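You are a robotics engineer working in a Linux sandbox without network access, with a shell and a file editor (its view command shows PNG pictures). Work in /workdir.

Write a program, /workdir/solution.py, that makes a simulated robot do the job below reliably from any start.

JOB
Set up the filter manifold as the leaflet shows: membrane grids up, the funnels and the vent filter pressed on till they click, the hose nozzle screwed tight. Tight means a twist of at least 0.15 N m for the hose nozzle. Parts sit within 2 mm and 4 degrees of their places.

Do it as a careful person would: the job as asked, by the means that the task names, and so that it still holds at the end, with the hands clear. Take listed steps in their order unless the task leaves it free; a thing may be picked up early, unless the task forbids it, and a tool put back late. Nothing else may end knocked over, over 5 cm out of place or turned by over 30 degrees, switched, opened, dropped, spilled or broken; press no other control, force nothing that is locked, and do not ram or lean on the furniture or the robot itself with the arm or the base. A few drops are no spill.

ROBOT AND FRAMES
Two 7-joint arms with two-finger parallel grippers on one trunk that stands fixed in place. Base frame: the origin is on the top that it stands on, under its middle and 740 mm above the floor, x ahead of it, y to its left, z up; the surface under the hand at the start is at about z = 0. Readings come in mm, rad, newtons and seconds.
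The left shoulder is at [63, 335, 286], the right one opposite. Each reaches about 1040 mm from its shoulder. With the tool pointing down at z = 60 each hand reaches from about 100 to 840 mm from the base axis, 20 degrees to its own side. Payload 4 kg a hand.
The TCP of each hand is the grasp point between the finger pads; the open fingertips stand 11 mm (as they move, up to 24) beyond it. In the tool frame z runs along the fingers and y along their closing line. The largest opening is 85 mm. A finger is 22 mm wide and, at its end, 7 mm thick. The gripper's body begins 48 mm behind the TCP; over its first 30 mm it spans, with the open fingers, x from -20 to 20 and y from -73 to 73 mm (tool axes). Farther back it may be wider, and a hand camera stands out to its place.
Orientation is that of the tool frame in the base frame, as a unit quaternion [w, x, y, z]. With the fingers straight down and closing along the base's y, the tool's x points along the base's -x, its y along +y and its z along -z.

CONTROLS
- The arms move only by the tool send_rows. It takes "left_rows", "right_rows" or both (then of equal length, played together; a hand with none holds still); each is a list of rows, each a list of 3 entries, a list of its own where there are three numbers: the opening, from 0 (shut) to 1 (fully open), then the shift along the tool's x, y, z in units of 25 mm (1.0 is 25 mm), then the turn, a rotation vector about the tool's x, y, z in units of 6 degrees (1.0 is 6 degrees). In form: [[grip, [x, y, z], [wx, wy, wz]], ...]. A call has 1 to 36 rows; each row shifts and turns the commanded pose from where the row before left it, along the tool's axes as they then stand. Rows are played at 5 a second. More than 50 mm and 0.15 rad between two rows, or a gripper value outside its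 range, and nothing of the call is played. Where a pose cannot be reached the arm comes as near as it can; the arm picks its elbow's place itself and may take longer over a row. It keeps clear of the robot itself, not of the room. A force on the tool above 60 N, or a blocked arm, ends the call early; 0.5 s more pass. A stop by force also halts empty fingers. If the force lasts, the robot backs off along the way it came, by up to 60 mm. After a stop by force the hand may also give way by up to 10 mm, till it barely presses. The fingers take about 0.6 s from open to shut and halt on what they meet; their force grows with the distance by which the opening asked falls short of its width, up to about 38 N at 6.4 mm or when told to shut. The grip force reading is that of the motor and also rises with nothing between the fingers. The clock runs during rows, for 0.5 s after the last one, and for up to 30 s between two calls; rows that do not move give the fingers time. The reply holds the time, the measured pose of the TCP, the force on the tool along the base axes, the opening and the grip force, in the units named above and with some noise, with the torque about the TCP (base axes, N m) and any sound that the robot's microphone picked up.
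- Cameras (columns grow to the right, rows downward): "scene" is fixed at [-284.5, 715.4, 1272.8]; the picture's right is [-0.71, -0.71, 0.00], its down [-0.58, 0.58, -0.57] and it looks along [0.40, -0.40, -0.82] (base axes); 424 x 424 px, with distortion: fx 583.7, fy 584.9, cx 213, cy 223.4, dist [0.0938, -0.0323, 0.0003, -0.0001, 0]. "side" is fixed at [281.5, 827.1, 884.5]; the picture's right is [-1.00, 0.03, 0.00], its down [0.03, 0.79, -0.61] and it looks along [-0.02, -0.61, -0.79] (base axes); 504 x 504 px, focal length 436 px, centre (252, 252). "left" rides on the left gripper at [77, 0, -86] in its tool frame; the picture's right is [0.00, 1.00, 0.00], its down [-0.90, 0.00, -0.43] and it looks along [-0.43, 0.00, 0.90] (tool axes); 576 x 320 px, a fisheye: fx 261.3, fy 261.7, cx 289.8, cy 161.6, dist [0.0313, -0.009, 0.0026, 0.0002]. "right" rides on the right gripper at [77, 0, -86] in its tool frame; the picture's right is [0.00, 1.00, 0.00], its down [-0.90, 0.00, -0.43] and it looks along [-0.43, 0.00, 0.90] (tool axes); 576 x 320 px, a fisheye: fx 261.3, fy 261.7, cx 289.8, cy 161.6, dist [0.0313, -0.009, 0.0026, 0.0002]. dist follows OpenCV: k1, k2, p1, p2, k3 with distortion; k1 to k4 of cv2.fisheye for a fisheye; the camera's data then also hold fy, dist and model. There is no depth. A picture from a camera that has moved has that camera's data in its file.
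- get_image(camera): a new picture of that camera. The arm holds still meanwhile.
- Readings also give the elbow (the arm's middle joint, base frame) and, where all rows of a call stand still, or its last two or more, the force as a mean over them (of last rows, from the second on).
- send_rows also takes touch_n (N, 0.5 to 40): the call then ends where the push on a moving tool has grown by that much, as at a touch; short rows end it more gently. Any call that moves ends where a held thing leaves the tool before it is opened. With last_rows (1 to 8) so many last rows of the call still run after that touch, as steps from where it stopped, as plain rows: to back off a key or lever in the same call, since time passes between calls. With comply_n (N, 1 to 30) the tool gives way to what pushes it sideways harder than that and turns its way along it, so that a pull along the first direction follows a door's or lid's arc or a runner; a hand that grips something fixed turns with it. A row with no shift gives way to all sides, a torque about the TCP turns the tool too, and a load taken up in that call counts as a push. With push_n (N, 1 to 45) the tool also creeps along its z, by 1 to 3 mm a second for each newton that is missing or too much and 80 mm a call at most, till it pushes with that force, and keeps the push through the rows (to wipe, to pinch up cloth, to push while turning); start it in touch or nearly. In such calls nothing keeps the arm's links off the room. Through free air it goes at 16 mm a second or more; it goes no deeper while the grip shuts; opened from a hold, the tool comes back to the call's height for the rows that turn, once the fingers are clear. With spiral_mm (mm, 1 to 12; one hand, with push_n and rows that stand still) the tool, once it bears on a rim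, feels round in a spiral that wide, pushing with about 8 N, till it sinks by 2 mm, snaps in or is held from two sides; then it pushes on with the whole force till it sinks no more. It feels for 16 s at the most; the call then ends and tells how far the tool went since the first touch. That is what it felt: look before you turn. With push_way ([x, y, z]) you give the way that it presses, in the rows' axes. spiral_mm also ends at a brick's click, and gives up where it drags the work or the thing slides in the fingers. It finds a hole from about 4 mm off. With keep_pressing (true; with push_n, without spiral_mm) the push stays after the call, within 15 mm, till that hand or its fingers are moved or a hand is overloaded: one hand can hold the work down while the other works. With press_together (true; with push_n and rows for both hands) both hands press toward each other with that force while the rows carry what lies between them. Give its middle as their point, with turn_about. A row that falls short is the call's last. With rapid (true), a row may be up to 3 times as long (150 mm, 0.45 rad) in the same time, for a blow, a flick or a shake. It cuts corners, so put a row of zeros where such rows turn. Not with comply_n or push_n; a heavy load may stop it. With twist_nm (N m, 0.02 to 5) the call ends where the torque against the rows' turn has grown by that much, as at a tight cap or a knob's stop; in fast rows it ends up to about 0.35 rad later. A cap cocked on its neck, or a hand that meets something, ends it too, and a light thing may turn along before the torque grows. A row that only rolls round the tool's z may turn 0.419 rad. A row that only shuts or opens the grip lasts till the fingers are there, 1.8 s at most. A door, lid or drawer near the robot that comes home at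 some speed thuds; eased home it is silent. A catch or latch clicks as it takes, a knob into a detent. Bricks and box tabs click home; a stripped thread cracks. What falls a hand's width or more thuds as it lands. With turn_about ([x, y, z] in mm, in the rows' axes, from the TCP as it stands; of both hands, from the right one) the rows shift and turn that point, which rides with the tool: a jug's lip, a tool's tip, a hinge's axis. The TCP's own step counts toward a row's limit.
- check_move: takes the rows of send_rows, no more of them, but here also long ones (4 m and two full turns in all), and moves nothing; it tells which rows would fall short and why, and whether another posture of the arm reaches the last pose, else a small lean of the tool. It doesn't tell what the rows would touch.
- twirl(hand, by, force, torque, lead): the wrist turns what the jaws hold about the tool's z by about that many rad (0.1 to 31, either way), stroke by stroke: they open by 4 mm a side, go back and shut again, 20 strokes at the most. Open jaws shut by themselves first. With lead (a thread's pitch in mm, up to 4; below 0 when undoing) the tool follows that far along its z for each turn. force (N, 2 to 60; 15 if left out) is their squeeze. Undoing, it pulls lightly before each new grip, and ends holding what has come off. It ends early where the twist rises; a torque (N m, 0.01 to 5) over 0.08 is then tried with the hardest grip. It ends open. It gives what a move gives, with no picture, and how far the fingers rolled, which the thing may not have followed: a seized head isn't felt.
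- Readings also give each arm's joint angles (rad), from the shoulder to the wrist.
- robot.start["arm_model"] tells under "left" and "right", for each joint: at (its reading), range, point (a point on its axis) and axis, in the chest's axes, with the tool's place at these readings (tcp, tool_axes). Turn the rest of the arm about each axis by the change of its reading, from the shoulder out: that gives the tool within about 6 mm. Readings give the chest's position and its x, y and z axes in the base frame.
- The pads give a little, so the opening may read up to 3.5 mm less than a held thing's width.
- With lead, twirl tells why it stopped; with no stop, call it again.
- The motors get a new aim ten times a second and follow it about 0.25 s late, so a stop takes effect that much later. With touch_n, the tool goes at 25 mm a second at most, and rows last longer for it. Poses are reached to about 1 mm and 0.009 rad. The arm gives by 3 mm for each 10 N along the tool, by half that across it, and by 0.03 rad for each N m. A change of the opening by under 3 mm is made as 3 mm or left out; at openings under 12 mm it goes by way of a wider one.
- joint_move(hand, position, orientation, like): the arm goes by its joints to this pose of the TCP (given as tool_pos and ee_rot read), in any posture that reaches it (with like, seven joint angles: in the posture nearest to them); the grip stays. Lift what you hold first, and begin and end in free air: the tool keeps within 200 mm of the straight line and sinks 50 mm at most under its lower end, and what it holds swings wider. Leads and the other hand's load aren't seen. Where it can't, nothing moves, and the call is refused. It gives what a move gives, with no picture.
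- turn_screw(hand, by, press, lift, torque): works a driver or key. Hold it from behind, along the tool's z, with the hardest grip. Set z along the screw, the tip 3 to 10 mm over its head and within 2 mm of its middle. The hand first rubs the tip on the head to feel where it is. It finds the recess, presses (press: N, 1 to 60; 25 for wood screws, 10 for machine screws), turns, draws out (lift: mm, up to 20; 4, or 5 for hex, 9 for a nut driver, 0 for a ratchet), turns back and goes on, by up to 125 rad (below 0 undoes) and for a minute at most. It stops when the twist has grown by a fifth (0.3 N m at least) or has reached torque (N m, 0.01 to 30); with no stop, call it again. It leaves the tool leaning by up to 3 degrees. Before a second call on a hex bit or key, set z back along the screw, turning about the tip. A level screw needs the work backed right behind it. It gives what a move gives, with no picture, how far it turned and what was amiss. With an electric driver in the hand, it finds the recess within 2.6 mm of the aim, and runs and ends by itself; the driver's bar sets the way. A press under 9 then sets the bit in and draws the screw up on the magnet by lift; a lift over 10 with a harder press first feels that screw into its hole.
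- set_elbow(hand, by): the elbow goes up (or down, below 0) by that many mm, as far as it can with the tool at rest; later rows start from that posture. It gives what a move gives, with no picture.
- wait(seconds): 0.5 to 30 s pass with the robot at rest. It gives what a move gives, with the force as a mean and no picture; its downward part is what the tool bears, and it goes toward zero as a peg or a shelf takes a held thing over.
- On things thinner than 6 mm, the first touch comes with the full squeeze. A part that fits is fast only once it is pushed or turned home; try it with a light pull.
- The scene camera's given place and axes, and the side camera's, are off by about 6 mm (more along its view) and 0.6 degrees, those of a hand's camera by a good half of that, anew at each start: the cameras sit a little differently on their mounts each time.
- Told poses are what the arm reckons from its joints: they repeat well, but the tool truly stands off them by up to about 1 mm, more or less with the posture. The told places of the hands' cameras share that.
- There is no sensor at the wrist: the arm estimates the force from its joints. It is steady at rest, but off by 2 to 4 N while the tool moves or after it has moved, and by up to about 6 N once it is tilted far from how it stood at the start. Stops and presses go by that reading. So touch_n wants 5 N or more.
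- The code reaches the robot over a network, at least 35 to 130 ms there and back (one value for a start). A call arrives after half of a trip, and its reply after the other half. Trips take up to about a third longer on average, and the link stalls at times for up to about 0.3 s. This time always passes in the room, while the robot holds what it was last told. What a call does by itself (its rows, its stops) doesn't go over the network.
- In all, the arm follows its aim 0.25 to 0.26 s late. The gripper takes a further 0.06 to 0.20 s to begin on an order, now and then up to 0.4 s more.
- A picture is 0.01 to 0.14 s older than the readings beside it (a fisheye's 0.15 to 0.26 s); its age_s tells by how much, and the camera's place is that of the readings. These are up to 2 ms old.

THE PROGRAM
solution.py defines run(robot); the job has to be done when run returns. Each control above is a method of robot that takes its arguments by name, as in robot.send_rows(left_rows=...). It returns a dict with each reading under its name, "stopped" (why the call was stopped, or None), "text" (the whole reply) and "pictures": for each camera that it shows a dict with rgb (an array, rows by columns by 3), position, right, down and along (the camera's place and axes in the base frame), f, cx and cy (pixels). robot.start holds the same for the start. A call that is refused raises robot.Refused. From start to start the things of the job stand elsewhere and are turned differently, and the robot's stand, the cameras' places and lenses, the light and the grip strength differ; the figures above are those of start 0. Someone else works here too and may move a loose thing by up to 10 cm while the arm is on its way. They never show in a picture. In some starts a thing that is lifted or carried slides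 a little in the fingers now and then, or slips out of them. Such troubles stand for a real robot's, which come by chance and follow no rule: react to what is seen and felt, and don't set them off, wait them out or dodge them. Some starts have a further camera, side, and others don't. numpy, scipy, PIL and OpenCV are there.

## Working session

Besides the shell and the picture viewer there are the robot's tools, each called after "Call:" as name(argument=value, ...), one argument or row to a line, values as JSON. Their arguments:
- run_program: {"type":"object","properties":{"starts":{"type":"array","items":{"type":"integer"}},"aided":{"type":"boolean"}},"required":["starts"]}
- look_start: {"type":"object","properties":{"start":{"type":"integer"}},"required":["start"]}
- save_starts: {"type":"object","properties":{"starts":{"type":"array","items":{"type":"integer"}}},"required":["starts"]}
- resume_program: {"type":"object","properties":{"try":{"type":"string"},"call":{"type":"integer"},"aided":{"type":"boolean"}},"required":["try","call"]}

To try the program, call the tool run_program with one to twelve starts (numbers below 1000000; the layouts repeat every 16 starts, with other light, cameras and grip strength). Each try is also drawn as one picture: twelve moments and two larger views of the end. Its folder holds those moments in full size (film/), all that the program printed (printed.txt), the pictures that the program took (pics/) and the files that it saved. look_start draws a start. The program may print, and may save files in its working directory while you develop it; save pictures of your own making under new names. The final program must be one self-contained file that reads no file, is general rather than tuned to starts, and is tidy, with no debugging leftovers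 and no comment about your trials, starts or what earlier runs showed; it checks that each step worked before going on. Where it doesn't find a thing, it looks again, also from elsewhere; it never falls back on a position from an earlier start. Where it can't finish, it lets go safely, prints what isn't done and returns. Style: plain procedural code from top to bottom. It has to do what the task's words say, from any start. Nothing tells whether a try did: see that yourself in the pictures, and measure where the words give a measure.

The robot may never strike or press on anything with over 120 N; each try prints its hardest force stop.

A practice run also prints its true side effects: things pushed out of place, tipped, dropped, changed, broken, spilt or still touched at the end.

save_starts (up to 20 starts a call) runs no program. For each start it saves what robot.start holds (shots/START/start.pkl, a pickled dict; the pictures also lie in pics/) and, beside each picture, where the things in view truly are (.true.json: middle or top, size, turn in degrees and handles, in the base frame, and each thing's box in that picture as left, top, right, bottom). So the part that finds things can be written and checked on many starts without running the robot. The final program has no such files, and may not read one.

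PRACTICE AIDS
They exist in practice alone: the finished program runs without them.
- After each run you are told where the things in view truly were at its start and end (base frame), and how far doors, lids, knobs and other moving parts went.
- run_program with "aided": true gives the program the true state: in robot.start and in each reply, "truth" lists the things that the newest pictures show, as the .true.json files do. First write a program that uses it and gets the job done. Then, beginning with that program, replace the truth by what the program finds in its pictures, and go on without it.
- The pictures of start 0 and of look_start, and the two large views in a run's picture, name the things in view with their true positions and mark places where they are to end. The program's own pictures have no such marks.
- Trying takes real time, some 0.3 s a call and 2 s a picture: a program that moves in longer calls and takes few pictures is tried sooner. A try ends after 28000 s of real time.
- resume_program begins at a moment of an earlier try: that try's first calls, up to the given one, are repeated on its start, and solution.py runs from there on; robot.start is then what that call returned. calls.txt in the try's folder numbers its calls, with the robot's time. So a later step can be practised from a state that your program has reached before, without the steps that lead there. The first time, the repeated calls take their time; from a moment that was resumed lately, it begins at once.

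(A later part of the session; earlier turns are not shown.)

```bash
cd /workdir/dev && cat e_plan.py
```

```text
# ---------------------------------------------------------------- room and reach

def hand_spheres(width, spare=SPARE, spacing=11):
    """The hand as spheres (x, y, z, radius) in the tool frame, open round a part of this width."""
    half, tip = (width + spare) / 2, fingertip(width)
    pad = grid(np.arange(-11, 11.1, spacing), [width / 2, half + 7], tip - np.arange(0, 38, spacing), [0])
    finger = np.vstack([pad, grid([-4, 4], [half + 7], [tip - 26], [8]), grid([-4, 4], [half + 18], [tip - 48], [15]),
                        grid([0], [20, 0.4 * half + 37], [-68], [22])])
    body = [(0, 0, -105, 43), (-32, 0, -100, 28), (*CAMERA, 22), (50, 0, -110, 24), (55, 22, -165, 36),
            (55, -22, -165, 36), *((0, 0, -back, 50) for back in range(150, 320, 40))]
    return np.vstack([finger, finger * [1, -1, 1, 1], body])


def placed(points, poses):
    """Points of the tool frame, in the base frame for each of the poses."""
    return poses[..., None, :3] + points[:, :3] @ np.swapaxes(axes_of(poses), -1, -2)


def box_distance(points, low, high):
    outside = np.maximum(np.array(low) - points, points - np.array(high))
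    return np.linalg.norm(np.maximum(outside, 0), axis=-1) + np.minimum(outside.max(-1), 0)


def post_distance(points, centre, radius, bottom, top):
    across = np.stack([np.linalg.norm(points[..., :2] - centre[:2], axis=-1), points[..., 2]], -1)
    return box_distance(across, [-radius, bottom], [radius, top])


def thing_distance(points, thing):
    outline = np.array(SHAPES[thing.kind].outline)
    solid = np.ones((220, 80), np.uint8)
    cv2.fillPoly(solid, [np.rint(outline + [0, 50]).astype(np.int32)], 0)
    local = (points - thing.foot) @ frame_of(thing.axis)
    cut = np.stack([np.hypot(local[..., 0], local[..., 1]), local[..., 2] + 50], -1)
    return sample(cv2.distanceTransform(solid, cv2.DIST_L2, 5), cut) + box_distance(cut, [0, 0], [79, 219]).clip(0)


def leaflet_distance(points):
    corner, axes = leaflet_frame(job.leaflet)
    local = (points - corner) @ axes
    slope = 0.59 * local[..., 2] - 0.81 * local[..., 0]
    return np.maximum(slope, box_distance(local, [0, -220, 0], [200, 220, 270])) - 5


def fixture_distances(points):
    """Distances from the points to the arms' columns, the camera mast and the leaflet."""
    for column in COLUMN.values():
        yield np.minimum(post_distance(points, column, 50, -50, 900), post_distance(points, column, 68, 215, 350))
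    yield np.min([post_distance(points, np.zeros(2), 53, -50, 88), post_distance(points, np.zeros(2), 22, 0, 1500),
                  box_distance(points, [-150, -30, 85], [76, 30, 112])], axis=0)
    yield leaflet_distance(points)


def bench_distance(points):
    """Distances from the points to the manifold's body and the parts' stands."""
    local = (points - port_place(0)) @ turn_about_z(job.manifold[2])
    local[..., 0] = np.abs(local[..., 0])
    distances = [box_distance(local, *box) for box in BODY]
    for stand in job.stands:
        block, radius, top = STANDS[stand.kind]
        local = (points - stand.foot * [1, 1, 0]) @ stand.axes
        distances += [box_distance(local, -np.array(block), block), post_distance(points, stand.foot, radius, -50, top)]
    return np.min(distances, axis=0)


def room_round(points, ignored=None):
    """Distances from the points to the nearest of all known things on the table."""
    things = [thing_distance(points, thing) for thing in job.things if thing is not ignored]
    return np.min([bench_distance(points), *fixture_distances(points), *things], axis=0)


def strain_of(hand, poses):
    """How near the arm comes to each of its limits on a way through these poses; 1 is the limit."""
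    joints, span, out = natural_joints(hand, poses.reshape(-1, 6))
    swing, _, _, _, twist, bend, roll = np.abs(joints).T
    strains = np.stack([(300 - span) / 44, (span - 590) / 130, (130 - out) / 50, (swing - 90) / 15, (twist - 50) / 70,
                        (bend - 90) / 22, (roll - 80) / 75], -1)
    return strains.reshape(*poses.shape[:-1], -1).max(-2).clip(0)


def way_in(poses, rise):
    """Poses along the way between these grip poses and the travel height."""
    hover = shifted(poses, rise * UP)
    clear, high = overhead(hover)
    return np.stack([poses, (poses + hover) / 2, hover, (hover + clear) / 2, clear, high], 1)


def costs_of(hand, poses, width, rise, ignored):
    """How awkward each grip pose is for the arm and how tight for the hand; infinite where it won't do."""
    costs = np.full(len(poses), np.inf)
    axes = axes_of(poses)
    usable = np.flatnonzero((np.abs(axes[:, 2, 1]) < 0.25) & (axes[:, 2, 2] < -0.38))
    if not len(usable):
        return costs
    ways = way_in(poses[usable], rise)
    wound = np.abs(wrap(ways[:, -1, 3] - bearing(hand, ways[:, -1])))
    strain = np.column_stack([strain_of(hand, ways), ((wound - 80) / 70).clip(0)])
    for refused_hand, refused in job.refused:
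        same = (np.linalg.norm(ways[:, 0, :3] - refused[:3], axis=1) < 15) & (
            np.abs(wrap(ways[:, 0, 3:] - refused[3:])) < [25, 6, 6]).all(1)
        strain[same & (refused_hand == hand)] = 2
    fit = strain.max(1) < 1
    if not fit.any():
        return costs
    usable, ways, total = usable[fit], ways[fit], 2 * (strain[fit] ** 2).sum(1)
    spheres = hand_spheres(width)
    points = placed(spheres, ways.reshape(-1, 6)).reshape(len(ways), -1, len(spheres), 3)
    near = [thing for thing in job.things if np.linalg.norm(thing.foot[:2] - poses[0, :2]) < 280
            and not any(thing is other for other in ignored)]
    total[(np.minimum(points[..., 2], bench_distance(points)) - spheres[:, 3]).min(axis=(1, 2)) < 1] = np.inf
    for distances in [*fixture_distances(points), *(thing_distance(points, thing) for thing in near)]:
        room = (distances - spheres[:, 3]).min(axis=(1, 2))
        total += np.where(room < 1, np.inf, 8 * ramp(room, 8, 1) ** 2 + 2 * ramp(room, 25, 5) ** 2)
    costs[usable] = total
    return costs


def open_places():
    """Some places on the table, those first that are roomy and within easy reach."""
    places = grid(np.arange(150, 451, 25), np.arange(-600, 601, 25), [0])
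    poor = np.linalg.norm(places - [330, 0, 0], axis=1) - 10 * room_round(places + 10 * UP).clip(0, 70)
    return places[poor.argsort()[:300:5]]


def things_at(place):
    """The known things that stand over or under this place."""
    return [thing for thing in job.things if np.linalg.norm((centre_of(thing) - place)[:2]) < 12]


# ---------------------------------------------------------------- choosing grips

def grip_on(kind, lean):
    """The tool's pose in the part's frame: the pads cross its axis within the band, at this lean.
    A thin part is taken nearer to the pads' lower corners."""
    part, sine, cosine = PARTS[kind], np.sin(np.radians(lean)), np.cos(np.radians(lean))
    offset = np.clip(lean / 2, -8, 8) if kind == 'membrane' else 0
    tip_height = part.low + (11 - abs(offset)) * abs(sine)
    crossing_height = (max(tip_height, part.band[0]) + part.band[1]) / 2
    depth = fingertip(part.width) - (crossing_height - tip_height) / cosine
    return np.array([offset * cosine - depth * sine, 0, crossing_height + offset * sine + depth * cosine, 0, lean, 0])


def pinches(width, height, leans):
    """Grips on a point of an axis, deep in the pads, by their tips or by a corner, and how poor each is."""
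    for lean in leans:
        pose = np.array([0, 0, height, 0, lean, 0.])
        for offset, depth, poor in ((0, 7, 0), (0, 1.5, 2), (8, 0.3, 4), (-8, 0.3, 4)):
            yield shifted(pose, axes_of(pose) @ [offset, 0, depth - fingertip(width)]), poor


def poses_for(grip, foot, axis, spins):
    """Where the tool stands for this grip on a part at foot and axis, spun about that axis."""
    frames = frame_of(axis) @ turn_about_z(spins)
    return pose_of(foot + frames @ grip[:3], frames @ axes_of(grip))


def best_pose(hand, kind, grip, foot, axis, rise=HOVER, stroke=0):
    """The cost and the pose of the best way to hold a part here, with room for a clockwise stroke."""
    poses = poses_for(grip, foot, axis, np.degrees(np.arctan2(axis[1], axis[0])) + np.arange(0, 360, 15))
    costs = costs_of(hand, poses, PARTS[kind].width, rise, things_at(foot + middle_of(kind) * axis))
    costs = np.max([np.roll(costs, steps) for steps in range(stroke // 15 + 1)], axis=0)
    return costs.min(), poses[costs.argmin()]


def best_seating(hand, kind, grip, support):
    part = PARTS[kind]
    seat = np.append(support.foot[:2], part.bears)
    return best_pose(hand, kind, grip, seat, UP, part.entry - part.bears + 45, STROKE * (kind == 'hose nozzle'))


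def seating_grips(kind, support):
    """The hands and grips with which a part can be fitted on the support, with their costs, the easiest first."""
    options = []
    for hand in HANDS:
        for lean in (0, -4, -8, 8, -16, 16, -24, 24, -32, 32, -40, 40, -48, 48):
            grip = grip_on(kind, lean)
            cost = best_seating(hand, kind, grip, support)[0] + (abs(lean) / 16) ** 1.5 + 0.5 * (lean != 0)
            if np.isfinite(cost):
                options.append((cost, hand, grip))
    return sorted(options, key=lambda option: option[0])


def plan_fitting(parts, seatings):
    """The easiest part, hand and pose for fitting one of these parts in one grip, or None."""
    best, plan = np.inf, None
    for seat_cost, hand, grip in seatings:
        for part in parts if seat_cost < best else ():
            over_table = np.clip(1.7 - PARTS[part.kind].low - part.foot[2], 0, 2) * UP
            cost, goal = best_pose(hand, part.kind, grip, part.foot + over_table, part.axis)
            if cost + seat_cost < best:
                best = cost + seat_cost
                plan = Record(hand=hand, part=part, width=PARTS[part.kind].width, goal=goal, meeting=None)
                plan.note = 'direct', hand, grip[4], goal, best  #D
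    return plan


def room_between(width, giving, taking):
    """How near two hands come when they hold a part with these grips, and each draws back from it."""
    spheres, ways, rooms = hand_spheres(width, 10, 5.5), np.arange(0, 61, 15)[:, None], []
    for still, leaving in ((giving, taking), (taking, giving)):
        moved = placed(spheres, leaving) - (ways * axes_of(leaving)[:, 2])[:, None]
        gaps = np.linalg.norm(moved[:, :, None] - placed(spheres, still), axis=-1)
        rooms.append((gaps - spheres[:, 3] - spheres[:, 3:]).min())
    return min(rooms)


def meeting_poses(giver, giving, taking):
    """Poses of the two hands that hold one part with these grips between the arms, or None."""
    apart = unit(axes_of(taking)[:, 2] - axes_of(giving)[:, 2])
    frames = frame_of(heading(90 * SIDE[giver])) @ turn_about_z(np.arange(0, 360, 15)) @ frame_of(apart).T
    middle, pairs, worst = (giving[:3] + taking[:3]) / 2, [], 0
    for hand, grip in ((giver, giving), (OTHER[giver], taking)):
        axes = frames @ axes_of(grip)
        poses = pose_of(MEETING + frames @ (grip[:3] - middle), axes)
        strain = strain_of(hand, np.stack([poses, shifted(poses, -100 * axes[..., 2])], 1)).max(1)
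        worst = np.maximum(worst, strain + (axes[:, 2, 2] > 0.15) + (np.abs(poses[:, 4]) > 70))
        pairs.append(poses)
    return [poses[worst.argmin()] for poses in pairs] if worst.min() < 1 else None


def plan_passing(part, takings, room):
    """A way to take a part that lies wrong with one hand and pass it into one of these grips of the other, or None."""
    width, options = PARTS[part.kind].width, []
    for giver in HANDS:
        for giving, poor in pinches(width, PARTS[part.kind].waist, range(60, 301, 15)):
            cost, goal = best_pose(giver, part.kind, giving, part.foot, part.axis)
            options += [(cost + poor + abs(goal[4]) / 15 + seat_cost, giver, giving, goal, grip)
                        for seat_cost, hand, grip in takings if hand != giver and np.isfinite(cost)]
    for _, giver, giving, goal, grip in sorted(options, key=lambda option: option[0])[:200]:
        for taking in poses_for(grip, np.zeros(3), UP, [90, -90]):
            meeting = meeting_poses(giver, giving, taking)
            if meeting and room_between(width, giving, taking) > room:
                plan = Record(hand=giver, part=part, width=width, goal=goal, meeting=meeting)
                plan.note = 'pass', giver, giving[4], grip[4], goal, _  #D
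                return plan
    return None


def waist_of(points, yaw):
    """The middle and the width of a body where fingers at this yaw close on it."""
    reach = points @ heading(yaw + 90)
    middle = (points[reach < reach.min() + 1].mean(0) + points[reach > reach.max() - 1].mean(0)) / 2
    return middle, min(np.ptp(reach), 85 - SPARE)


def blocked_by(part, shifts):
    """Whether these shifts would take the part into something, or further in than it seems to be."""
    points = hull_of(part.kind, part.foot, part.axis)
    return room_round(points + shifts[..., None, :], part).min(-1) < min(room_round(points, part).min(), 0) - 1


def plan_clearing(part):
    """Any pinch that lifts a hemmed-in part from where it lies, or None."""
    points, best, plan = hull_of(part.kind, part.foot, part.axis), np.inf, None
    if blocked_by(part, np.linspace(5 * UP, HOVER * UP, 6)).any():
        return None
    turns = np.arange(0, 180, 15 if abs(part.axis[2]) > 0.95 else 90)
    for yaw in np.degrees(np.arctan2(part.axis[1], part.axis[0])) + turns:
        middle, width = waist_of(points, yaw)
        for grip, poor in pinches(width, 0, range(-60, 61, 15)):
            poses = poses_for(grip, middle, UP, [yaw, yaw + 180])
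            for hand in HANDS:
                costs = costs_of(hand, poses, width, HOVER, things_at(centre_of(part))) + poor + abs(grip[4]) / 15
                if costs.min() < best:
                    best = costs.min()
                    plan = Record(hand=hand, part=part, width=width, goal=poses[costs.argmin()], meeting=None)
                    plan.note = 'clear', hand, width, plan.goal, best  #D
    return plan


def drawing_holds(part):
    """Ways to get at a part with the fingertips' corners: pinches, and shut fingers on the top of a part that
    stands flat. Gives the width between the fingers, the poses, and how poor each is."""
    points, flat = hull_of(part.kind, part.foot, part.axis), abs(part.axis[2]) > 0.95
    lean, short, high = grid([-45, -30, -15, 0, 15, 30, 45, 56, 66], [-0.1, 0.1, 0.2, 0.3], [0, 1]).T
    for turn in range(0, 360, 15):
        yaw = np.degrees(np.arctan2(part.axis[1], part.axis[0])) + turn
        middle, width = waist_of(points, yaw)
        spots = middle * [1, 1, 0] - np.outer((short + 0.05 * high) * width * np.sign(lean), heading(yaw))
        levels = np.arange(0, 50, 0.5)
        tops = (levels * (thing_distance(spots[:, None] + np.outer(levels, UP), part) < 0.5)).max(1)
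        pinch = width, np.where(high, middle[2] - 8, points[:, 2].min() + 1.5), 6 * (turn % 90 > 0 and not flat)
        for width, heights, poor in (pinch, (0, tops + 1, 12)) if flat else (pinch,):
            poses = np.column_stack([spots + np.outer(heights, UP), yaw + 0 * lean, lean, 0 * lean])
            axes = axes_of(poses)
            poses = shifted(poses, 11 * np.sign(lean)[:, None] * axes[..., 0] - fingertip(width) * axes[..., 2])
            yield width, poses, poor + 150 * short ** 2 * (width > 0) + np.abs(lean) / 30


def plan_drawing(part):
    """The hold that draws a hemmed-in part farthest into the open, or None."""
    shifts = np.arange(10, 91, 10)[:, None] * heading(np.arange(0, 360, 20))[:, None]
    blocked, best, plan = blocked_by(part, shifts + UP), np.inf, None
    gains = room_round(centre_of(part) + shifts[:, :, None] + np.outer([0, 40, 90], UP), part).clip(-20, 70).sum(-1) / 4
    for width, poses, poor in drawing_holds(part):
        for hand in HANDS:
            first = costs_of(hand, poses, width, 0, [part]) + poor
            starts = poses[first.argsort()[:6]]
            for way in zip(shifts, blocked, gains):
                costs = np.sort(first)[:6]
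                for shift, stop, gain in zip(*way):
                    if stop or costs.min() - gains.max() > best or np.isinf(costs.min()):
                        break
                    costs = np.maximum(costs, costs_of(hand, shifted(starts, shift), width, 0, [part]))
                    if costs.min() - gain < best:
                        best = costs.min() - gain
                        plan = Record(hand=hand, width=width, goal=starts[costs.argmin()], shift=shift)
    return plan
```

```bash
cd /workdir/dev && sed -n 1,340p f_job.py
```

```text
# ---------------------------------------------------------------- taking stock

def loose(kind):
    return [thing for thing in job.things if thing.kind == kind and thing.port is None]


def stack_on(port):
    return [thing for thing in job.things if thing.port == port]


def missing(kind):
    return sum(kind == wanted for wanted, _ in STEPS) - sum(thing.kind == kind for thing in job.things)


def steps_left():
    return [(kind, port) for kind, port in STEPS if not any(thing.kind == kind for thing in stack_on(port))]


def seat_on(port, kind):
    """Where a part's foot belongs on the port."""
    return np.append(stack_on(port)[-1].foot[:2], PARTS[kind].seat)


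def forget(thing):
    job.things = [other for other in job.things if other is not thing]
    job.lost_at = centre_of(thing)


def room_at(places):
    """How far these places lie, seen from above, from the fixtures, the ports and the parts."""
    rooms = [np.linalg.norm(places[..., :2] - centre_of(thing)[:2], axis=-1) - np.max(SHAPES[thing.kind].outline, 0)[0]
             for thing in job.things]
    return np.min([*rooms, *fixture_distances(places * [1, 1, 0] + 10 * UP)], axis=0)


def look_from(hand, x, y, yaw):
    job.opening[hand] = 85
    travel(hand, [x, SIDE[hand] * y, 320, SIDE[hand] * yaw, 8, 0])
    return look(hand)


def look_over(lookouts):
    return [look_from(hand, *lookout) for hand in HANDS for lookout in lookouts]


def set_camera_true(hand, views):
    """Looks at a cup from four sides to learn how the hand's camera sits; says whether that worked."""
    views, cups = [view for view in views if view.hand == hand], port_place(np.array([-100, 0, 100]))
    cup = cups[np.abs(np.linalg.norm(cups[:, :2] - COLUMN[hand], axis=1) - 400).argmin()]
    for turn in (-135, -45, 45, 135):
        pose = np.array([*cup[:2], 165, bearing(hand, cup) + turn, 0, 0])
        if turn == -135:
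            travel(hand, pose)
        else:
            move(hand, pose)
            raise_elbow(hand)
            move(hand, pose)
        views.append(look(hand))
    return calibrate(hand, views)


def note_parts(views, kind):
    """Adds the clearest sightings of missing parts, as they are laid out, to the things known."""
    patches = coloured_patches(views, kind, PARTS[kind].stands + middle_of(kind))
    for thing in find_all(views, kind, [(UP, PARTS[kind].stands)], patches[room_at(patches) > 0], 3):
        if missing(kind) and thing.score > PARTS[kind].clear and room_at(centre_of(thing)) > PARTS[kind].width / 4:
            say('  noted', kind, thing.foot, thing.score)  #D
            job.things.append(thing)


def note_stands():
    """The stands lie under the laid-out parts, along their rows."""
    for kind in STANDS:
        feet = np.array([part.foot for part in loose(kind)])
        for foot in feet:
            row = (feet - foot)[np.linalg.norm(feet - foot, axis=1).argmax()]
            job.stands.append(Record(kind=kind, foot=foot, axes=turn_about_z(np.degrees(np.arctan2(row[1], row[0])))))


def take_stock():
    """Finds the manifold, the leaflet and the parts, and sets the cameras true; says whether it could."""
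    for lookouts in ([], *LOOKOUTS[1:]):
        views = look_over(LOOKOUTS[0] + lookouts)
        job.manifold = find_manifold(views)
        if job.manifold is not None and all(set_camera_true(hand, views) for hand in HANDS[::-1]):
            break
    else:
        return False
    job.things = [Record(kind=kind, foot=port_place(port), axis=UP, port=port) for port, kind in PORTS.items()]
    job.leaflet = find_leaflet(views)
    say('manifold', job.manifold, job.mount, job.leaflet)  #D
    for lookouts in ([], *LOOKOUTS[1:]):
        views += look_over(lookouts)
        for kind in ('bung', 'hose nozzle', 'vent filter', 'membrane', 'filter base', 'funnel'):
            if missing(kind):
                note_parts(views, kind)
        if not any(missing(kind) for kind in PARTS):
            break
    note_stands()
    return True


def find_manifold_again():
    """Follows the manifold if it has been moved. It is known by its cups, so they have to be bare."""
    if any(thing.kind == 'bung' and thing.port is not None for thing in job.things):
        return
    manifold = find_manifold(look_over(LOOKOUTS[0]))
    say('  MANIFOLD AGAIN', manifold, job.manifold)  #D
    if manifold is not None and 5 < np.linalg.norm((manifold - job.manifold) * [1, 1, 2]) < 150:
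        job.manifold = manifold
        for port in PORTS:
            for thing in stack_on(port):
                thing.foot = port_place(port) + thing.foot[2] * UP


# ---------------------------------------------------------------- searching for a part

def past_known(views):
    """The views with the manifold and the known parts masked out."""
    body = [port_place(0) + grid(np.linspace(low[0], high[0], 5), *zip(low[1:], high[1:])) * [side, 1, 1]
            @ turn_about_z(job.manifold[2]).T for low, high in BODY for side in (1, -1)]
    return [without(view, body + [hull_of(thing.kind, thing.foot, thing.axis) for thing in job.things], 2)
            for view in views]


def close_views(place):
    """Two pictures of this place from close by, and from different sides."""
    gaps, leans = grid([90, 150, 220], [0, -20, 20, -40, 40]).repeat(12, axis=0).T
    poses = np.column_stack([np.tile(place, (len(gaps), 1)), 30 * np.arange(len(gaps)) % 360, leans, 0 * leans])
    poses = shifted(poses, -gaps[:, None] * axes_of(poses)[..., 2])
    eyes, views = placed(CAMERA[None], poses)[:, 0], []
    poor = gaps / 30 + np.abs(leans) / 20 + 8 * ramp(room_round(np.linspace(eyes, place, 24)[:-3]).min(0), 15, 0)
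    costs = np.array([costs_of(hand, poses, 85 - SPARE, 0, []) + poor + 3 * (hand != job.busy) for hand in HANDS])
    while len(views) < 2 and np.isfinite(costs.min()):
        hand, pose = HANDS[costs.min(1).argmin()], poses[costs.min(0).argmin()]
        job.opening[hand] = 85
        travel(hand, pose, np.clip(pose[2], 240, TRAVEL_HEIGHT))
        views.append(look(hand))
        costs += 12 * ramp(angle_between(unit(eyes - place), unit(views[0].place - place)), 40, 15)
    return views


def note_other_way_up(part):
    part.foot, part.axis = part.foot + np.max(SHAPES[part.kind].outline, 0)[1] * part.axis, -part.axis


def turn_grid_up(views, part):
    """Turns a membrane's axis to the side on which its grid is."""
    view = max(views, key=lambda view: abs(unit(view.place - part.foot) @ part.axis))
    facing = (view.place - part.foot) @ part.axis > 0
    if grid_shows(view, part.foot + 6 * facing * part.axis, part.axis) == (not facing):
        note_other_way_up(part)


def note_seated(views, kind, port):
    """Notes a part as fitted if the views show it resting in its place on the port; says whether they do."""
    seat, looks = seat_on(port, kind), 'covered base' if kind == 'membrane' else kind
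    _, foot = best_near(views, looks, seat, UP, 4, 0.5)
    shifts = np.vstack([1.5 * np.eye(3)[:2], 6 * unit(seat - views[0].place)])
    foot, axis, share = refine(views, looks, foot, UP, shifts, 3 * np.eye(3)[:2])
    say('  seat', foot - seat, angle_between(axis, UP), share, held_error(kind, foot, axis))  #D
    sits = share > 0.6 and np.linalg.norm((foot - seat)[:2]) < 4 and abs(foot[2] - seat[2]) < 1.6
    if sits and angle_between(axis, UP) < 3.3 and (kind != 'membrane' or grid_shows(views[0], foot + 6 * axis, axis)):
        job.things.append(Record(kind=kind, foot=np.append(foot[:2], seat[2]), axis=UP, port=port))
    return stack_on(port)[-1].kind == kind


def note_loose(views, kind, place):
    """Notes a part as loose if the views show it lying near this place."""
    part = fit_freely(views, kind, place)
    say('  examine', kind, place, part.foot, part.axis, part.score, held_error(kind, part.foot, part.axis))  #D
    known = any(np.linalg.norm(centre_of(part) - centre_of(thing)) < 10 for thing in job.things if thing.kind == kind)
    if known or part.score < PARTS[kind].clear:
        return
    if kind == 'membrane':
        if drain_shows(views[0], centre_of(part), part.axis):
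            return
        turn_grid_up(views, part)
    if kind == 'funnel' and not ring_shows(views, part.foot, part.axis):
        note_other_way_up(part)
    lowest = hull_of(kind, part.foot, part.axis)[:, 2].min()
    if lowest < 2.5 and angle_between(UP, np.sign(part.axis[2]) * part.axis) < 6:
        part.foot, part.axis = centre_of(part), np.sign(part.axis[2]) * UP
    if lowest < 2.5:
        part.foot = part.foot - hull_of(kind, part.foot, part.axis)[:, 2].min() * UP
    job.things.append(part)


def examine(kind, place):
    """Looks at a place from two sides, and notes the part of this kind that is there."""
    views = close_views(place)
    ready = [port for port in PORTS if [wanted for wanted, at in steps_left() if at == port][:1] == [kind]
             and kind in RESTING and np.linalg.norm((port_place(port) - place)[:2]) < 20]
    if views and not any(note_seated(views, kind, port) for port in ready):
        note_loose(past_known(views) if place[2] < 50 else views, kind, place)


def likely_places(views, kind, reach):
    """Where a lost part may lie within this reach, the likeliest first: beside the known things, or on a port."""
    views = past_known(views)
    patches = coloured_patches(views, kind, 15)
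    patches = patches[(room_at(patches) > -15) & (np.linalg.norm((patches - job.lost_at)[:, :2], axis=1) < reach)]
    places = [(thing.score, centre_of(thing)) for thing in find_all(views, kind, rests_of(kind), patches, 3)[:4]]
    say('  likely', len(patches), *[(p.round(), s) for s, p in places], held_error(kind, job.lost_at, UP))  #D
    for port in PORTS:
        top = stack_on(port)[-1]
        if np.linalg.norm((top.foot - job.lost_at)[:2]) < reach / 4:
            places.append((0.8 * PARTS[kind].clear, top.foot + np.max(SHAPES[top.kind].outline, 0)[1] * UP))
    return [place for _, place in sorted(places, key=lambda entry: -entry[0])]


def look_under_pipe():
    views = []
    for offset in (-140, -50, 50, 140):
        views += close_views(port_place(offset) + 5 * UP)
    return views


def search_for(kind):
    """Looks over the table for missing parts, in ever wider circles round the place where one was lost."""
    lookouts = [(hand, *lookout) for lookouts in LOOKOUTS for lookout in lookouts for hand in HANDS]
    lookouts.sort(key=lambda at: np.hypot(at[1] - job.lost_at[0], SIDE[at[0]] * at[2] - job.lost_at[1]))
    views, tried = [], []
    for first, last, reach in ((0, 3, 250), (3, 8, 500), (8, 8, 500), (8, 18, 1500)):
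        views += [look_from(*lookout) for lookout in sorted(lookouts[first:last], key=lambda at: at[0] != job.busy)]
        if first == last:
            views += look_under_pipe()
        for place in likely_places(views, kind, reach):
            if all(np.linalg.norm(place - other) > 15 for other in tried):
                tried.append(place)
                examine(kind, place)
            if not missing(kind):
                return


# ---------------------------------------------------------------- picking up and putting down

def sight(view, part):
    """Corrects a loose part's place from a close view; says whether the part is there."""
    _, foot = best_near([view], part.kind, part.foot, part.axis, 14, 1)
    turns = [8 * UP] if abs(part.axis[2]) < 0.99 else []
    foot, axis, _ = refine([view], part.kind, foot, part.axis, np.diag([3, 3, 0.3]), turns)
    score = match([view], part.kind, foot[None], axis)[0]
    say('  sight', part.kind, foot, foot - part.foot, score, held_error(part.kind, foot, axis))  #D
    part.foot, part.axis = foot, axis
    if part.kind == 'membrane':
        turn_grid_up([view], part)
    return score > 0.8 * PARTS[part.kind].clear


def holds(hand, width):
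    return abs(reading(hand, 'grip_width') - width + 3) < 7 and reading(hand, 'gripper_force') > 8


def hold_of(hand, foot, axis):
    """A part's foot and axis in the tool frame."""
    pose = tool_pose(hand)
    return (foot - pose[:3]) @ axes_of(pose), axis @ axes_of(pose)


def held_place(pose, hold):
    return pose[:3] + axes_of(pose) @ hold[0], axes_of(pose) @ hold[1]


def grip_for(hold):
    """The tool's pose in the frame of the part that it holds."""
    foot, axis = hold
    across = unit([0, -1, 0] + axis[1] * axis)
    frame = np.stack([np.cross(across, axis), across, axis])
    return pose_of(-frame @ foot, frame)


def let_go(hand, width):
    set_opening(hand, width + SPARE - 3)
    nudge(hand, HOVER * UP, 10)


def pick_up(plan):
    """Takes the part as planned; says whether it is in the hand."""
    hand, part = plan.hand, plan.part
    job.opening[hand] = min(plan.width + SPARE, 85)
    if travel(hand, shifted(plan.goal, HOVER * UP)):
        say('  TRAVEL', job.reply['stopped'], gap_to(hand, shifted(plan.goal, HOVER * UP)), joints_of(hand))  #D
        job.refused.append((hand, plan.goal))
        return False
    centre, axis = centre_of(part), part.axis
    if not sight(look(hand), part):
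        job.refused.append((hand, plan.goal))
        forget(part)
        return False
    if np.linalg.norm(centre_of(part) - centre) > 6 or angle_between(part.axis, axis) > 8:
        return False
    goal = shifted(plan.goal, centre_of(part) - centre)
    stopped = move(hand, [shifted(goal, 35 * UP), goal], 5, touch_n=10) or settle(hand, goal)
    if not stopped and np.abs(gap_to(hand, goal)).max() < 2:
        ground = np.append(centre_of(part)[:2], hull_of(part.kind, part.foot, part.axis)[:, 2].min())
        plan.hold, plan.as_it_lay = hold_of(hand, part.foot, part.axis), hold_of(hand, ground, UP)
        set_opening(hand, 0)
        say('  shut', reading(hand, 'grip_width'), reading(hand, 'gripper_force'), reading(hand, 'force'))  #D
        if holds(hand, plan.width) and not nudge(hand, HOVER * UP, 8, touch_n=15):
            forget(part)
            return True
    say('  NOT PICKED', stopped, job.reply['stopped'], gap_to(hand, goal), joints_of(hand))  #D
    job.refused.append((hand, goal))
    let_go(hand, plan.width + 3)
    forget(part)
    examine(part.kind, centre_of(part))
    return False


def push_of(hand):
    return (reading(hand, 'force') - job.rest_force)[2]


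def lower_onto(hand, goal, touch=7):
    """Lowers the hand till it bears on something; gives its height over the goal."""
    job.rest_force = reading(hand, 'force')
    move(hand, shifted(goal, -6 * UP), 2, touch_n=touch)
    say('  lowered', -gap_to(hand, goal), reading(hand, 'force') - job.rest_force, bool(job.reply['stopped']), job.clicked)  #D
    return -gap_to(hand, goal)[2]


def ease_off(hand):
    if push_of(hand) > 3:
        nudge(hand, 0.3 * (push_of(hand) - 2) * UP)


def put_down(plan, upright):
    """Sets the held part down in the open, as it lay or upright; upright it goes to an empty stand if it has one."""
    hand, kind, grip = plan.hand, plan.part.kind, grip_for(plan.hold if upright else plan.as_it_lay)
    homes = [stand.foot for stand in job.stands if upright and stand.kind == kind and not things_at(stand.foot)]
    options = [(*best_pose(hand, kind, grip, foot, UP), foot) for foot in [*homes, *open_places()]]
    _, goal, foot = min(options, key=lambda option: max(option[0], 8))
    say('  PUT DOWN', foot, upright, _)  #D
    stopped = all(travel(hand, shifted(goal, HOVER * UP)) and holds(hand, plan.width) for _ in range(2))
    if reading(hand, 'grip_width') < 4:
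        return
    if stopped:
```

```bash
cd /workdir/dev && sed -n 341,660p f_job.py; cat hook.py
```

```text
        goal = shifted(tool_pose(hand), gap_to(hand, goal)[2] * UP)
        foot = reading(hand, 'tool_pos') * [1, 1, 0]
    else:
        settle(hand, shifted(goal, 25 * UP))
    lower_onto(hand, goal)
    ease_off(hand)
    job.lost_at = foot + 20 * UP
    let_go(hand, plan.width + 3)
    examine(kind, job.lost_at)


def draw_out(part):
    """Draws a part that can't be lifted toward the open table, and looks where it went."""
    plan = plan_drawing(part)
    say('  DRAW', plan and (plan.hand, plan.goal, plan.shift, plan.width))  #D
    forget(part)
    if plan:
        hand, back = plan.hand, -40 * axes_of(plan.goal)[:, 2]
        job.opening[hand] = opening = plan.width and plan.width + SPARE
        if not travel(hand, shifted(plan.goal, back)):
            settle(hand, shifted(plan.goal, back))
            move(hand, plan.goal, 5, touch_n=8)
            if opening:
                set_opening(hand, 0)
            else:
                lower_onto(hand, plan.goal)
                nudge(hand, -2 * UP)
            say('  pinched', gap_to(hand, plan.goal), reading(hand, 'grip_width'), reading(hand, 'force'))  #D
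            nudge(hand, plan.shift - 2 * UP * (not opening), 5, touch_n=15)
            say('  drawn', gap_to(hand, plan.goal), reading(hand, 'force'), job.reply['stopped'])  #D
            if not opening or reading(hand, 'grip_width') > 4:
                job.lost_at = centre_of(part) - gap_to(hand, plan.goal)[:3]
            set_opening(hand, opening)
        nudge(hand, back, 10)
    examine(part.kind, job.lost_at)


def free_up(part):
    """Gets a part that can't be fitted as it lies to stand upright, or at least to lie in the open."""
    job.leaflet[0] -= min(leaflet_distance(hull_of(part.kind, part.foot, part.axis)).min(), 0) / 0.81  # it ends at the part
    level_grips = [(0, hand, grip_on(part.kind, 0)) for hand in HANDS]
    plan = (plan_passing(part, level_grips, 2.5) if part.axis[2] < 0.9 else None) or plan_clearing(part)
    job.refused = []
    say('  FREE UP', plan and plan.note)  #D
    if plan is None:
        draw_out(part)
    elif pick_up(plan):
        put_down(plan, plan.meeting is not None and hand_over(plan))


def measure_hold(views, kind, hold):
    """How the part sits in the hand of the first view, where it may have slid or swung; None if it isn't seen."""
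    pose, width = views[0].pose, views[0].width
    axes, tool = axes_of(pose), pose[:3]
    views = [squeezed(view, pose, min((width + 0.3) / PARTS[kind].width, 1)) for view in views]
    foot, axis = held_place(pose, hold)
    pivot = tool + (fingertip(width) - 6) * axes[:, 2]
    slides = grid(np.arange(-12, 13), [-1, 0, 1], np.arange(-12, 19, 1.5)) @ axes.T
    guesses = []
    for swing in range(-36, 37, 3):
        turn = Rotation.from_rotvec(swing * axes[:, 1], degrees=True)
        feet = pivot + turn.apply(foot - pivot) + slides
        scores = edge_match(views, kind, feet, turn.apply(axis))
        guesses.append((scores.max(), feet[scores.argmax()], turn.apply(axis)))
    turns = np.array([1.5 * axes[:, 0], 2 * axes[:, 1]])
    shifts = np.array([2 * axes[:, 0], axes[:, 1], 6 * unit(foot - views[0].eye[0])])
    fits = [refine(views, kind, foot, axis, (axes * [1, 0.5, 0.3]).T, turns / 2)]
    fits += [refine(views, kind, *guess[1:], shifts, turns) for guess in sorted(guesses, key=lambda guess: -guess[0])[:4]]
    scores = np.array([edge_match(views, kind, foot[None], axis)[0] + share for foot, axis, share in fits]) / 2
    scores[0] += 0.04
    foot, axis, _ = fits[scores.argmax()]
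    say('  hold', (foot - tool) @ axes - hold[0], np.degrees(axis @ axes - hold[1]), scores[0], scores[1:].max(), width, held_error(kind, foot, axis))  #D
    return ((foot - tool) @ axes, axis @ axes) if scores.max() > 0.3 else None


def take_over(plan):
    """The other hand takes hold of the part that is held out to it; says whether it has it."""
    giver, taker, (giving, taking) = plan.hand, OTHER[plan.hand], plan.meeting
    back = -axes_of(taking)[:, 2]
    set_opening(taker, plan.width + 10)
    if not swing_to(taker, shifted(taking, 90 * back)) or move(taker, shifted(taking, 50 * back)):
        return False
    planned_foot, planned_axis = held_place(giving, plan.hold)
    plan.hold = measure_hold([look(giver), look(taker)], plan.part.kind, plan.hold) or plan.hold
    foot, axis = held_place(tool_pose(giver), plan.hold)
    turn = Rotation.from_rotvec(np.cross(planned_axis, axis)).as_matrix()
    goal = pose_of(foot + turn @ (taking[:3] - planned_foot), turn @ axes_of(taking))
    if move(taker, [shifted(goal, 45 * turn @ back), goal], 5, touch_n=10) or settle(taker, goal):
        say('  TAKER STOPPED', gap_to(taker, goal), job.reply['stopped'])  #D
        return False
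    hold = hold_of(taker, foot, axis)
    set_opening(taker, 0)
    say('  taken', reading(taker, 'grip_width'), reading(taker, 'force'), reading(giver, 'grip_width'))  #D
    if holds(taker, plan.width):
        plan.hand, plan.hold, plan.meeting = taker, hold, None
    return plan.hand == taker


def hand_over(plan):
    """Passes the held part to the other hand and brings both arms back; says whether the other hand has it."""
    move(plan.hand, overhead(tool_pose(plan.hand), SWING_HEIGHT), 25)
    taken = swing_to(plan.hand, plan.meeting[0]) and holds(plan.hand, plan.width) and take_over(plan)
    job.busy, idle = plan.hand, OTHER[plan.hand]
    job.lost_at = reading(plan.hand, 'tool_pos')
    set_opening(idle, plan.width + 10)
    nudge(idle, -110 * axes_of(tool_pose(idle))[:, 2], 10)
    swing_to(idle, parking_pose(idle))
    swing_to(plan.hand, np.array([290, SIDE[plan.hand] * 100, SWING_HEIGHT, bearing(plan.hand, MEETING), 0, 0]))
    return taken and holds(plan.hand, plan.width)


# ---------------------------------------------------------------- fitting

def carry(plan, goal):
    """Takes the held part to the pose by the lowest way that is clear; gives why it was stopped, or None."""
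    hand, hull = plan.hand, hull_of(plan.part.kind, *plan.hold)[::3]
    spheres = np.vstack([hand_spheres(plan.width, 0), np.column_stack([hull, np.zeros(len(hull))])])
    for height in range(100, TRAVEL_HEIGHT, 25):
        way = crossing(hand, overhead(tool_pose(hand), height)[-1], overhead(goal, height)[-1])
        points = placed(spheres, way)
        room = np.minimum(room_round(points), points[..., 2] - 68) - spheres[:, 3]
        if room.min() > 12 and strain_of(hand, way).max() < 1:
            say('  carry', height)  #D
            return travel(hand, goal, height)
    return travel(hand, goal)


def measure_support(view, kind, hold, support):
    """Where the support's axis is seen past the held part; None if the support isn't as it should be."""
    rings = hull_of(kind, *held_place(view.pose, hold)).reshape(-1, 24, 3)
    view = without(view, [np.vstack(pair) for pair in zip(rings, rings[1:])], 3)
    _, foot = best_near([view], support.kind, support.foot, UP, 4, 0.5)
    foot, _, share = refine([view], support.kind, foot, UP, np.diag([1, 1, 0.2]))
    say('  support', support.kind, foot - support.foot, share)  #D
    if share < 0.4 or kind == 'funnel' and grid_shows(view, np.append(foot[:2], PARTS['membrane'].seat + 6), UP) is False:
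        return None
    return foot


def line_up(plan, support):
    """Carries the part to just over its support; gives the pose at which it will bear, or None."""
    hand, kind, part = plan.hand, plan.part.kind, PARTS[plan.part.kind]
    rise = part.entry - part.bears
    for _ in range(4):
        grip = grip_for(plan.hold)
        cost, goal = best_seating(hand, kind, grip, support)
        if np.isinf(cost):
            return None
        stopped = carry(plan, shifted(goal, (rise + 45) * UP - 25 * (grip[4] > -15) * heading(goal[3])))
        if not holds(hand, plan.width):
            return None
        if stopped: say('  CARRY', stopped, gap_to(hand, goal), joints_of(hand))  #D
        view = None if stopped else look(hand)
        hold = view and measure_hold([view], kind, plan.hold)
        if hold and angle_between(hold[1], plan.hold[1]) > 6:
            plan.hold = hold
            continue
        foot = measure_support(view, kind, hold, support) if hold else None
        if foot is not None:
            plan.hold, support.foot = hold, np.append(foot[:2], support.foot[2])
            exact = poses_for(grip_for(hold), np.append(foot[:2], part.bears), UP, goal[3] - grip[3])
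            stopped = move(hand, shifted(exact, (rise + 25) * UP)) or settle(hand, shifted(exact, (rise + 4) * UP))
            if not stopped and np.abs(gap_to(hand, shifted(exact, (rise + 4) * UP))).max() < 1.5:
                return exact
            say('  LINE UP', stopped, gap_to(hand, exact), joints_of(hand))  #D
            nudge(hand, 30 * UP, 10)
        job.refused.append((hand, goal))
    return None


def insert(plan, support):
    """Lowers the part into its support, feeling round if it lands on the rim; says whether it is in."""
    hand, part, job.clicked = plan.hand, PARTS[plan.part.kind], False
    allowed = np.clip((part.entry - part.bears) * 0.6, 2.5, 6)
    for _ in range(3):
        goal = line_up(plan, support)
        if goal is None:
            return False
        on_rim = all(lower_onto(hand, goal, touch) > allowed for touch in (7, 12))
        if on_rim and plan.part.kind != 'membrane' and holds(hand, plan.width) and not job.clicked:
            send(hand, still_rows(hand, 3), push_n=9, spiral_mm=4, push_way=(-axes_of(tool_pose(hand))[2]).tolist())
            say('  spiral', -gap_to(hand, goal), reading(hand, 'force') - job.rest_force, job.clicked)  #D
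        if job.clicked or -gap_to(hand, goal)[2] < allowed and holds(hand, plan.width):
            return True
        nudge(hand, 30 * UP, 5)
    return False


def press_home(hand):
    """Presses down in short steps till the part clicks, and takes the push back."""
    for _ in range(20):
        if job.clicked or push_of(hand) > 35:
            break
        nudge(hand, -1.2 * UP)
    say('  pressed', _, push_of(hand), job.clicked)  #D
    ease_off(hand)


def press_with_fingertips(hand, kind):
    """Presses on the top of a part that the fingers have just let go of."""
    set_opening(hand, 2 * RIMS[kind] - 7)
    lower_onto(hand, shifted(tool_pose(hand), -HOVER * UP))
    press_home(hand)
    job.opening[hand] = PARTS[kind].width + SPARE
    nudge(hand, 40 * UP, 10)


def screw_home(plan):
    """Turns the held part clockwise, stroke by stroke, over its whole thread and till three strokes
    in a row meet the twist; says whether they did."""
    hand, grip, start = plan.hand, grip_for(plan.hold), tool_pose(plan.hand)
    stroke = poses_for(grip, held_place(start, plan.hold)[0], UP, start[3] - grip[3] - np.arange(0, STROKE + 1, 5))
    tight = 0
    log = ''  #D
    for turned in range(STROKE, 2 * THREAD, STROKE):
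        tight = tight + 1 if send(hand, rows_to(hand, stroke[2], 10, 1.5), twist_nm=TWIST) else 0
        log += str(tight)  #D
        move(hand, stroke[3:])
        if tight >= 3 and turned >= THREAD:
            say('  screwed', log)  #D
            return True
        set_opening(hand, plan.width + 9)
        move(hand, stroke[::-1])
        move(hand, stroke[0])
        set_opening(hand, 0)
    say('  NOT SCREWED', log)  #D
    return False


def finish(plan, port):
    """Makes the inserted part fast and lets go. It is noted as fitted by its click, its twist or its looks."""
    hand, kind = plan.hand, plan.part.kind
    if kind in RIMS:
        press_home(hand)
    ease_off(hand)
    tight = kind == 'hose nozzle' and screw_home(plan)
    let_go(hand, plan.width)
    if kind in RIMS and not job.clicked:
        press_with_fingertips(hand, kind)
    job.lost_at = seat_on(port, kind) + middle_of(kind) * UP
    if tight or kind in RIMS and job.clicked:
        job.things.append(Record(kind=kind, foot=seat_on(port, kind), axis=UP, port=port))
    elif not (kind in RESTING and note_seated([look(hand)], kind, port)):
        examine(kind, job.lost_at)
    for part in loose(kind) if kind == 'vent filter' else ():
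        if part.axis[2] > 0.9:  # its two ends look alike, but only one of them clicks
            note_other_way_up(part)


def review_port(port):
    """Makes sure of what a part is to be fitted on."""
    top = stack_on(port)[-1]
    if top.kind in PARTS:
        forget(top)
        examine(top.kind, centre_of(top))
    else:
        find_manifold_again()


def fit_part(kind, port):
    """One try at fitting a part of this kind on the port, or at getting one to lie so that it can be."""
    support = [thing for thing in stack_on(port) if thing.kind != 'membrane'][-1]
    parts = [part for part in loose(kind) if np.linalg.norm((centre_of(part) - support.foot)[:2]) < 40] or loose(kind)
    seatings = seating_grips(kind, support)
    plan = plan_fitting(parts, seatings) or plan_passing(parts[-1], seatings, 4)
    say(kind, port, plan and plan.note, 't', job.reply['time_s'])  #D
    if plan is None:
        free_up(parts[-1])
    elif pick_up(plan):
        ready = plan.meeting is None or hand_over(plan)
        if ready and insert(plan, support):
            finish(plan, port)
        elif reading(plan.hand, 'grip_width') > 4:
            put_down(plan, ready)
            if ready:
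                review_port(port)


def set_up():
    """Works through the steps in their order, till all are done or one can't be."""
    tries = dict.fromkeys(STEPS, 0)
    while steps_left():
        kind, port = steps_left()[0]
        if tries[kind, port] >= 16:
            return
        tries[kind, port] += 1
        if missing(kind):
            search_for(kind)
            tries[kind, port] += 4 * missing(kind)
        else:
            fit_part(kind, port)


def withdraw():
    """Sets down whatever a hand still holds, and takes the arm away from the work."""
    for hand in HANDS:
        width = reading(hand, 'grip_width')
        if job.opening[hand] == 0 and width > 4:
            nudge(hand, (12 - reading(hand, 'tool_pos')[2]) * UP, 5, touch_n=8)
            let_go(hand, width)
    if job.busy:
        park(job.busy)


def run(robot):
    vars(job).update(robot=robot, reply=robot.start, busy='right', clicked=False, things=[], stands=[], refused=[],
                     opening={hand: 85 for hand in HANDS}, mount={hand: np.zeros(6) for hand in HANDS},
                     table_colours={hand: [] for hand in HANDS}, lost_at=np.zeros(3))
    try:
        if take_stock():
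            set_up()
        else:
            print('The manifold was not found.')
    except robot.Refused as reason:
        print(f'The robot refused a call: {reason}')
    withdraw()
    for kind, port in steps_left():
        print(f'Not done: the {kind} on the port at {port} mm from the middle of the manifold.')


# ---- development harness ----
import pickle as _pickle, time as _time, traceback as _tb, types as _types
_LOG = []
def _wrap(robot):
    proxy = _types.SimpleNamespace(start=robot.start, Refused=robot.Refused)
    def make(name):
        def call(**k):
            try: r = getattr(robot, name)(**k)
            except robot.Refused as e:
                say('  REFUSED', name, str(e)[:300], joints_of(k.get('hand', 'left')))
                raise
            who = [f.name + ':' + str(f.lineno) for f in _tb.extract_stack()[:-1] if f.filename == __file__]
            _LOG.append((name, k, r, who))
            return r
        return call
    for n in ('send_rows', 'get_image', 'check_move', 'twirl', 'joint_move', 'set_elbow', 'wait'):
        setattr(proxy, n, make(n))
    return proxy
def _fmt(x):
    if isinstance(x, list) or isinstance(x, np.ndarray) and x.ndim: return '[' + ' '.join(_fmt(v) for v in x) + ']'
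    if isinstance(x, (float, np.floating, np.ndarray)): return ('%.2f' if abs(x) < 1 else '%.1f') % x
    if isinstance(x, dict): return ' '.join(k[0] + _fmt(v) for k, v in x.items())
    if isinstance(x, tuple): return ' '.join(_fmt(v) for v in x)
    return str(x)
_SAID = []
def say(*a): _SAID.append(f'{len(_LOG):4d} ' + _fmt(a))
def joints_of(hand): return np.degrees(reading(hand, 'joint angles')).round().astype(int)
def held_error(kind, foot, axis):
    T = next((l[2].get('truth') for l in _LOG[::-1] if l[0] == 'get_image'), None)
    T = [t for t in T or [] if kind in t['name']]
    if not T: return ''
    c = foot + axis * max(z for r, z in SHAPES[kind].outline) / 2
    t = min(T, key=lambda t: np.linalg.norm(c - t['centre']))
    return ('err', np.round(c - t['centre'], 1), 'tilt', round(angle_between(axis, UP)), t['tilt'])
_run = run
def run(robot):
    t = _time.process_time()
    _LOG.clear(); _SAID.clear(); _LOG.append(('start', {}, robot.start, []))
    try:
        _run(_wrap(robot))
    finally:
        open('said.txt', 'w').write('\n'.join(_SAID) + '\n')
        _pickle.dump(_LOG, open('log.pkl', 'wb'))
        print('calls', len(_LOG), 'pics', sum(l[0] == 'get_image' for l in _LOG), 'cpu', round(_time.process_time() - t))
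```

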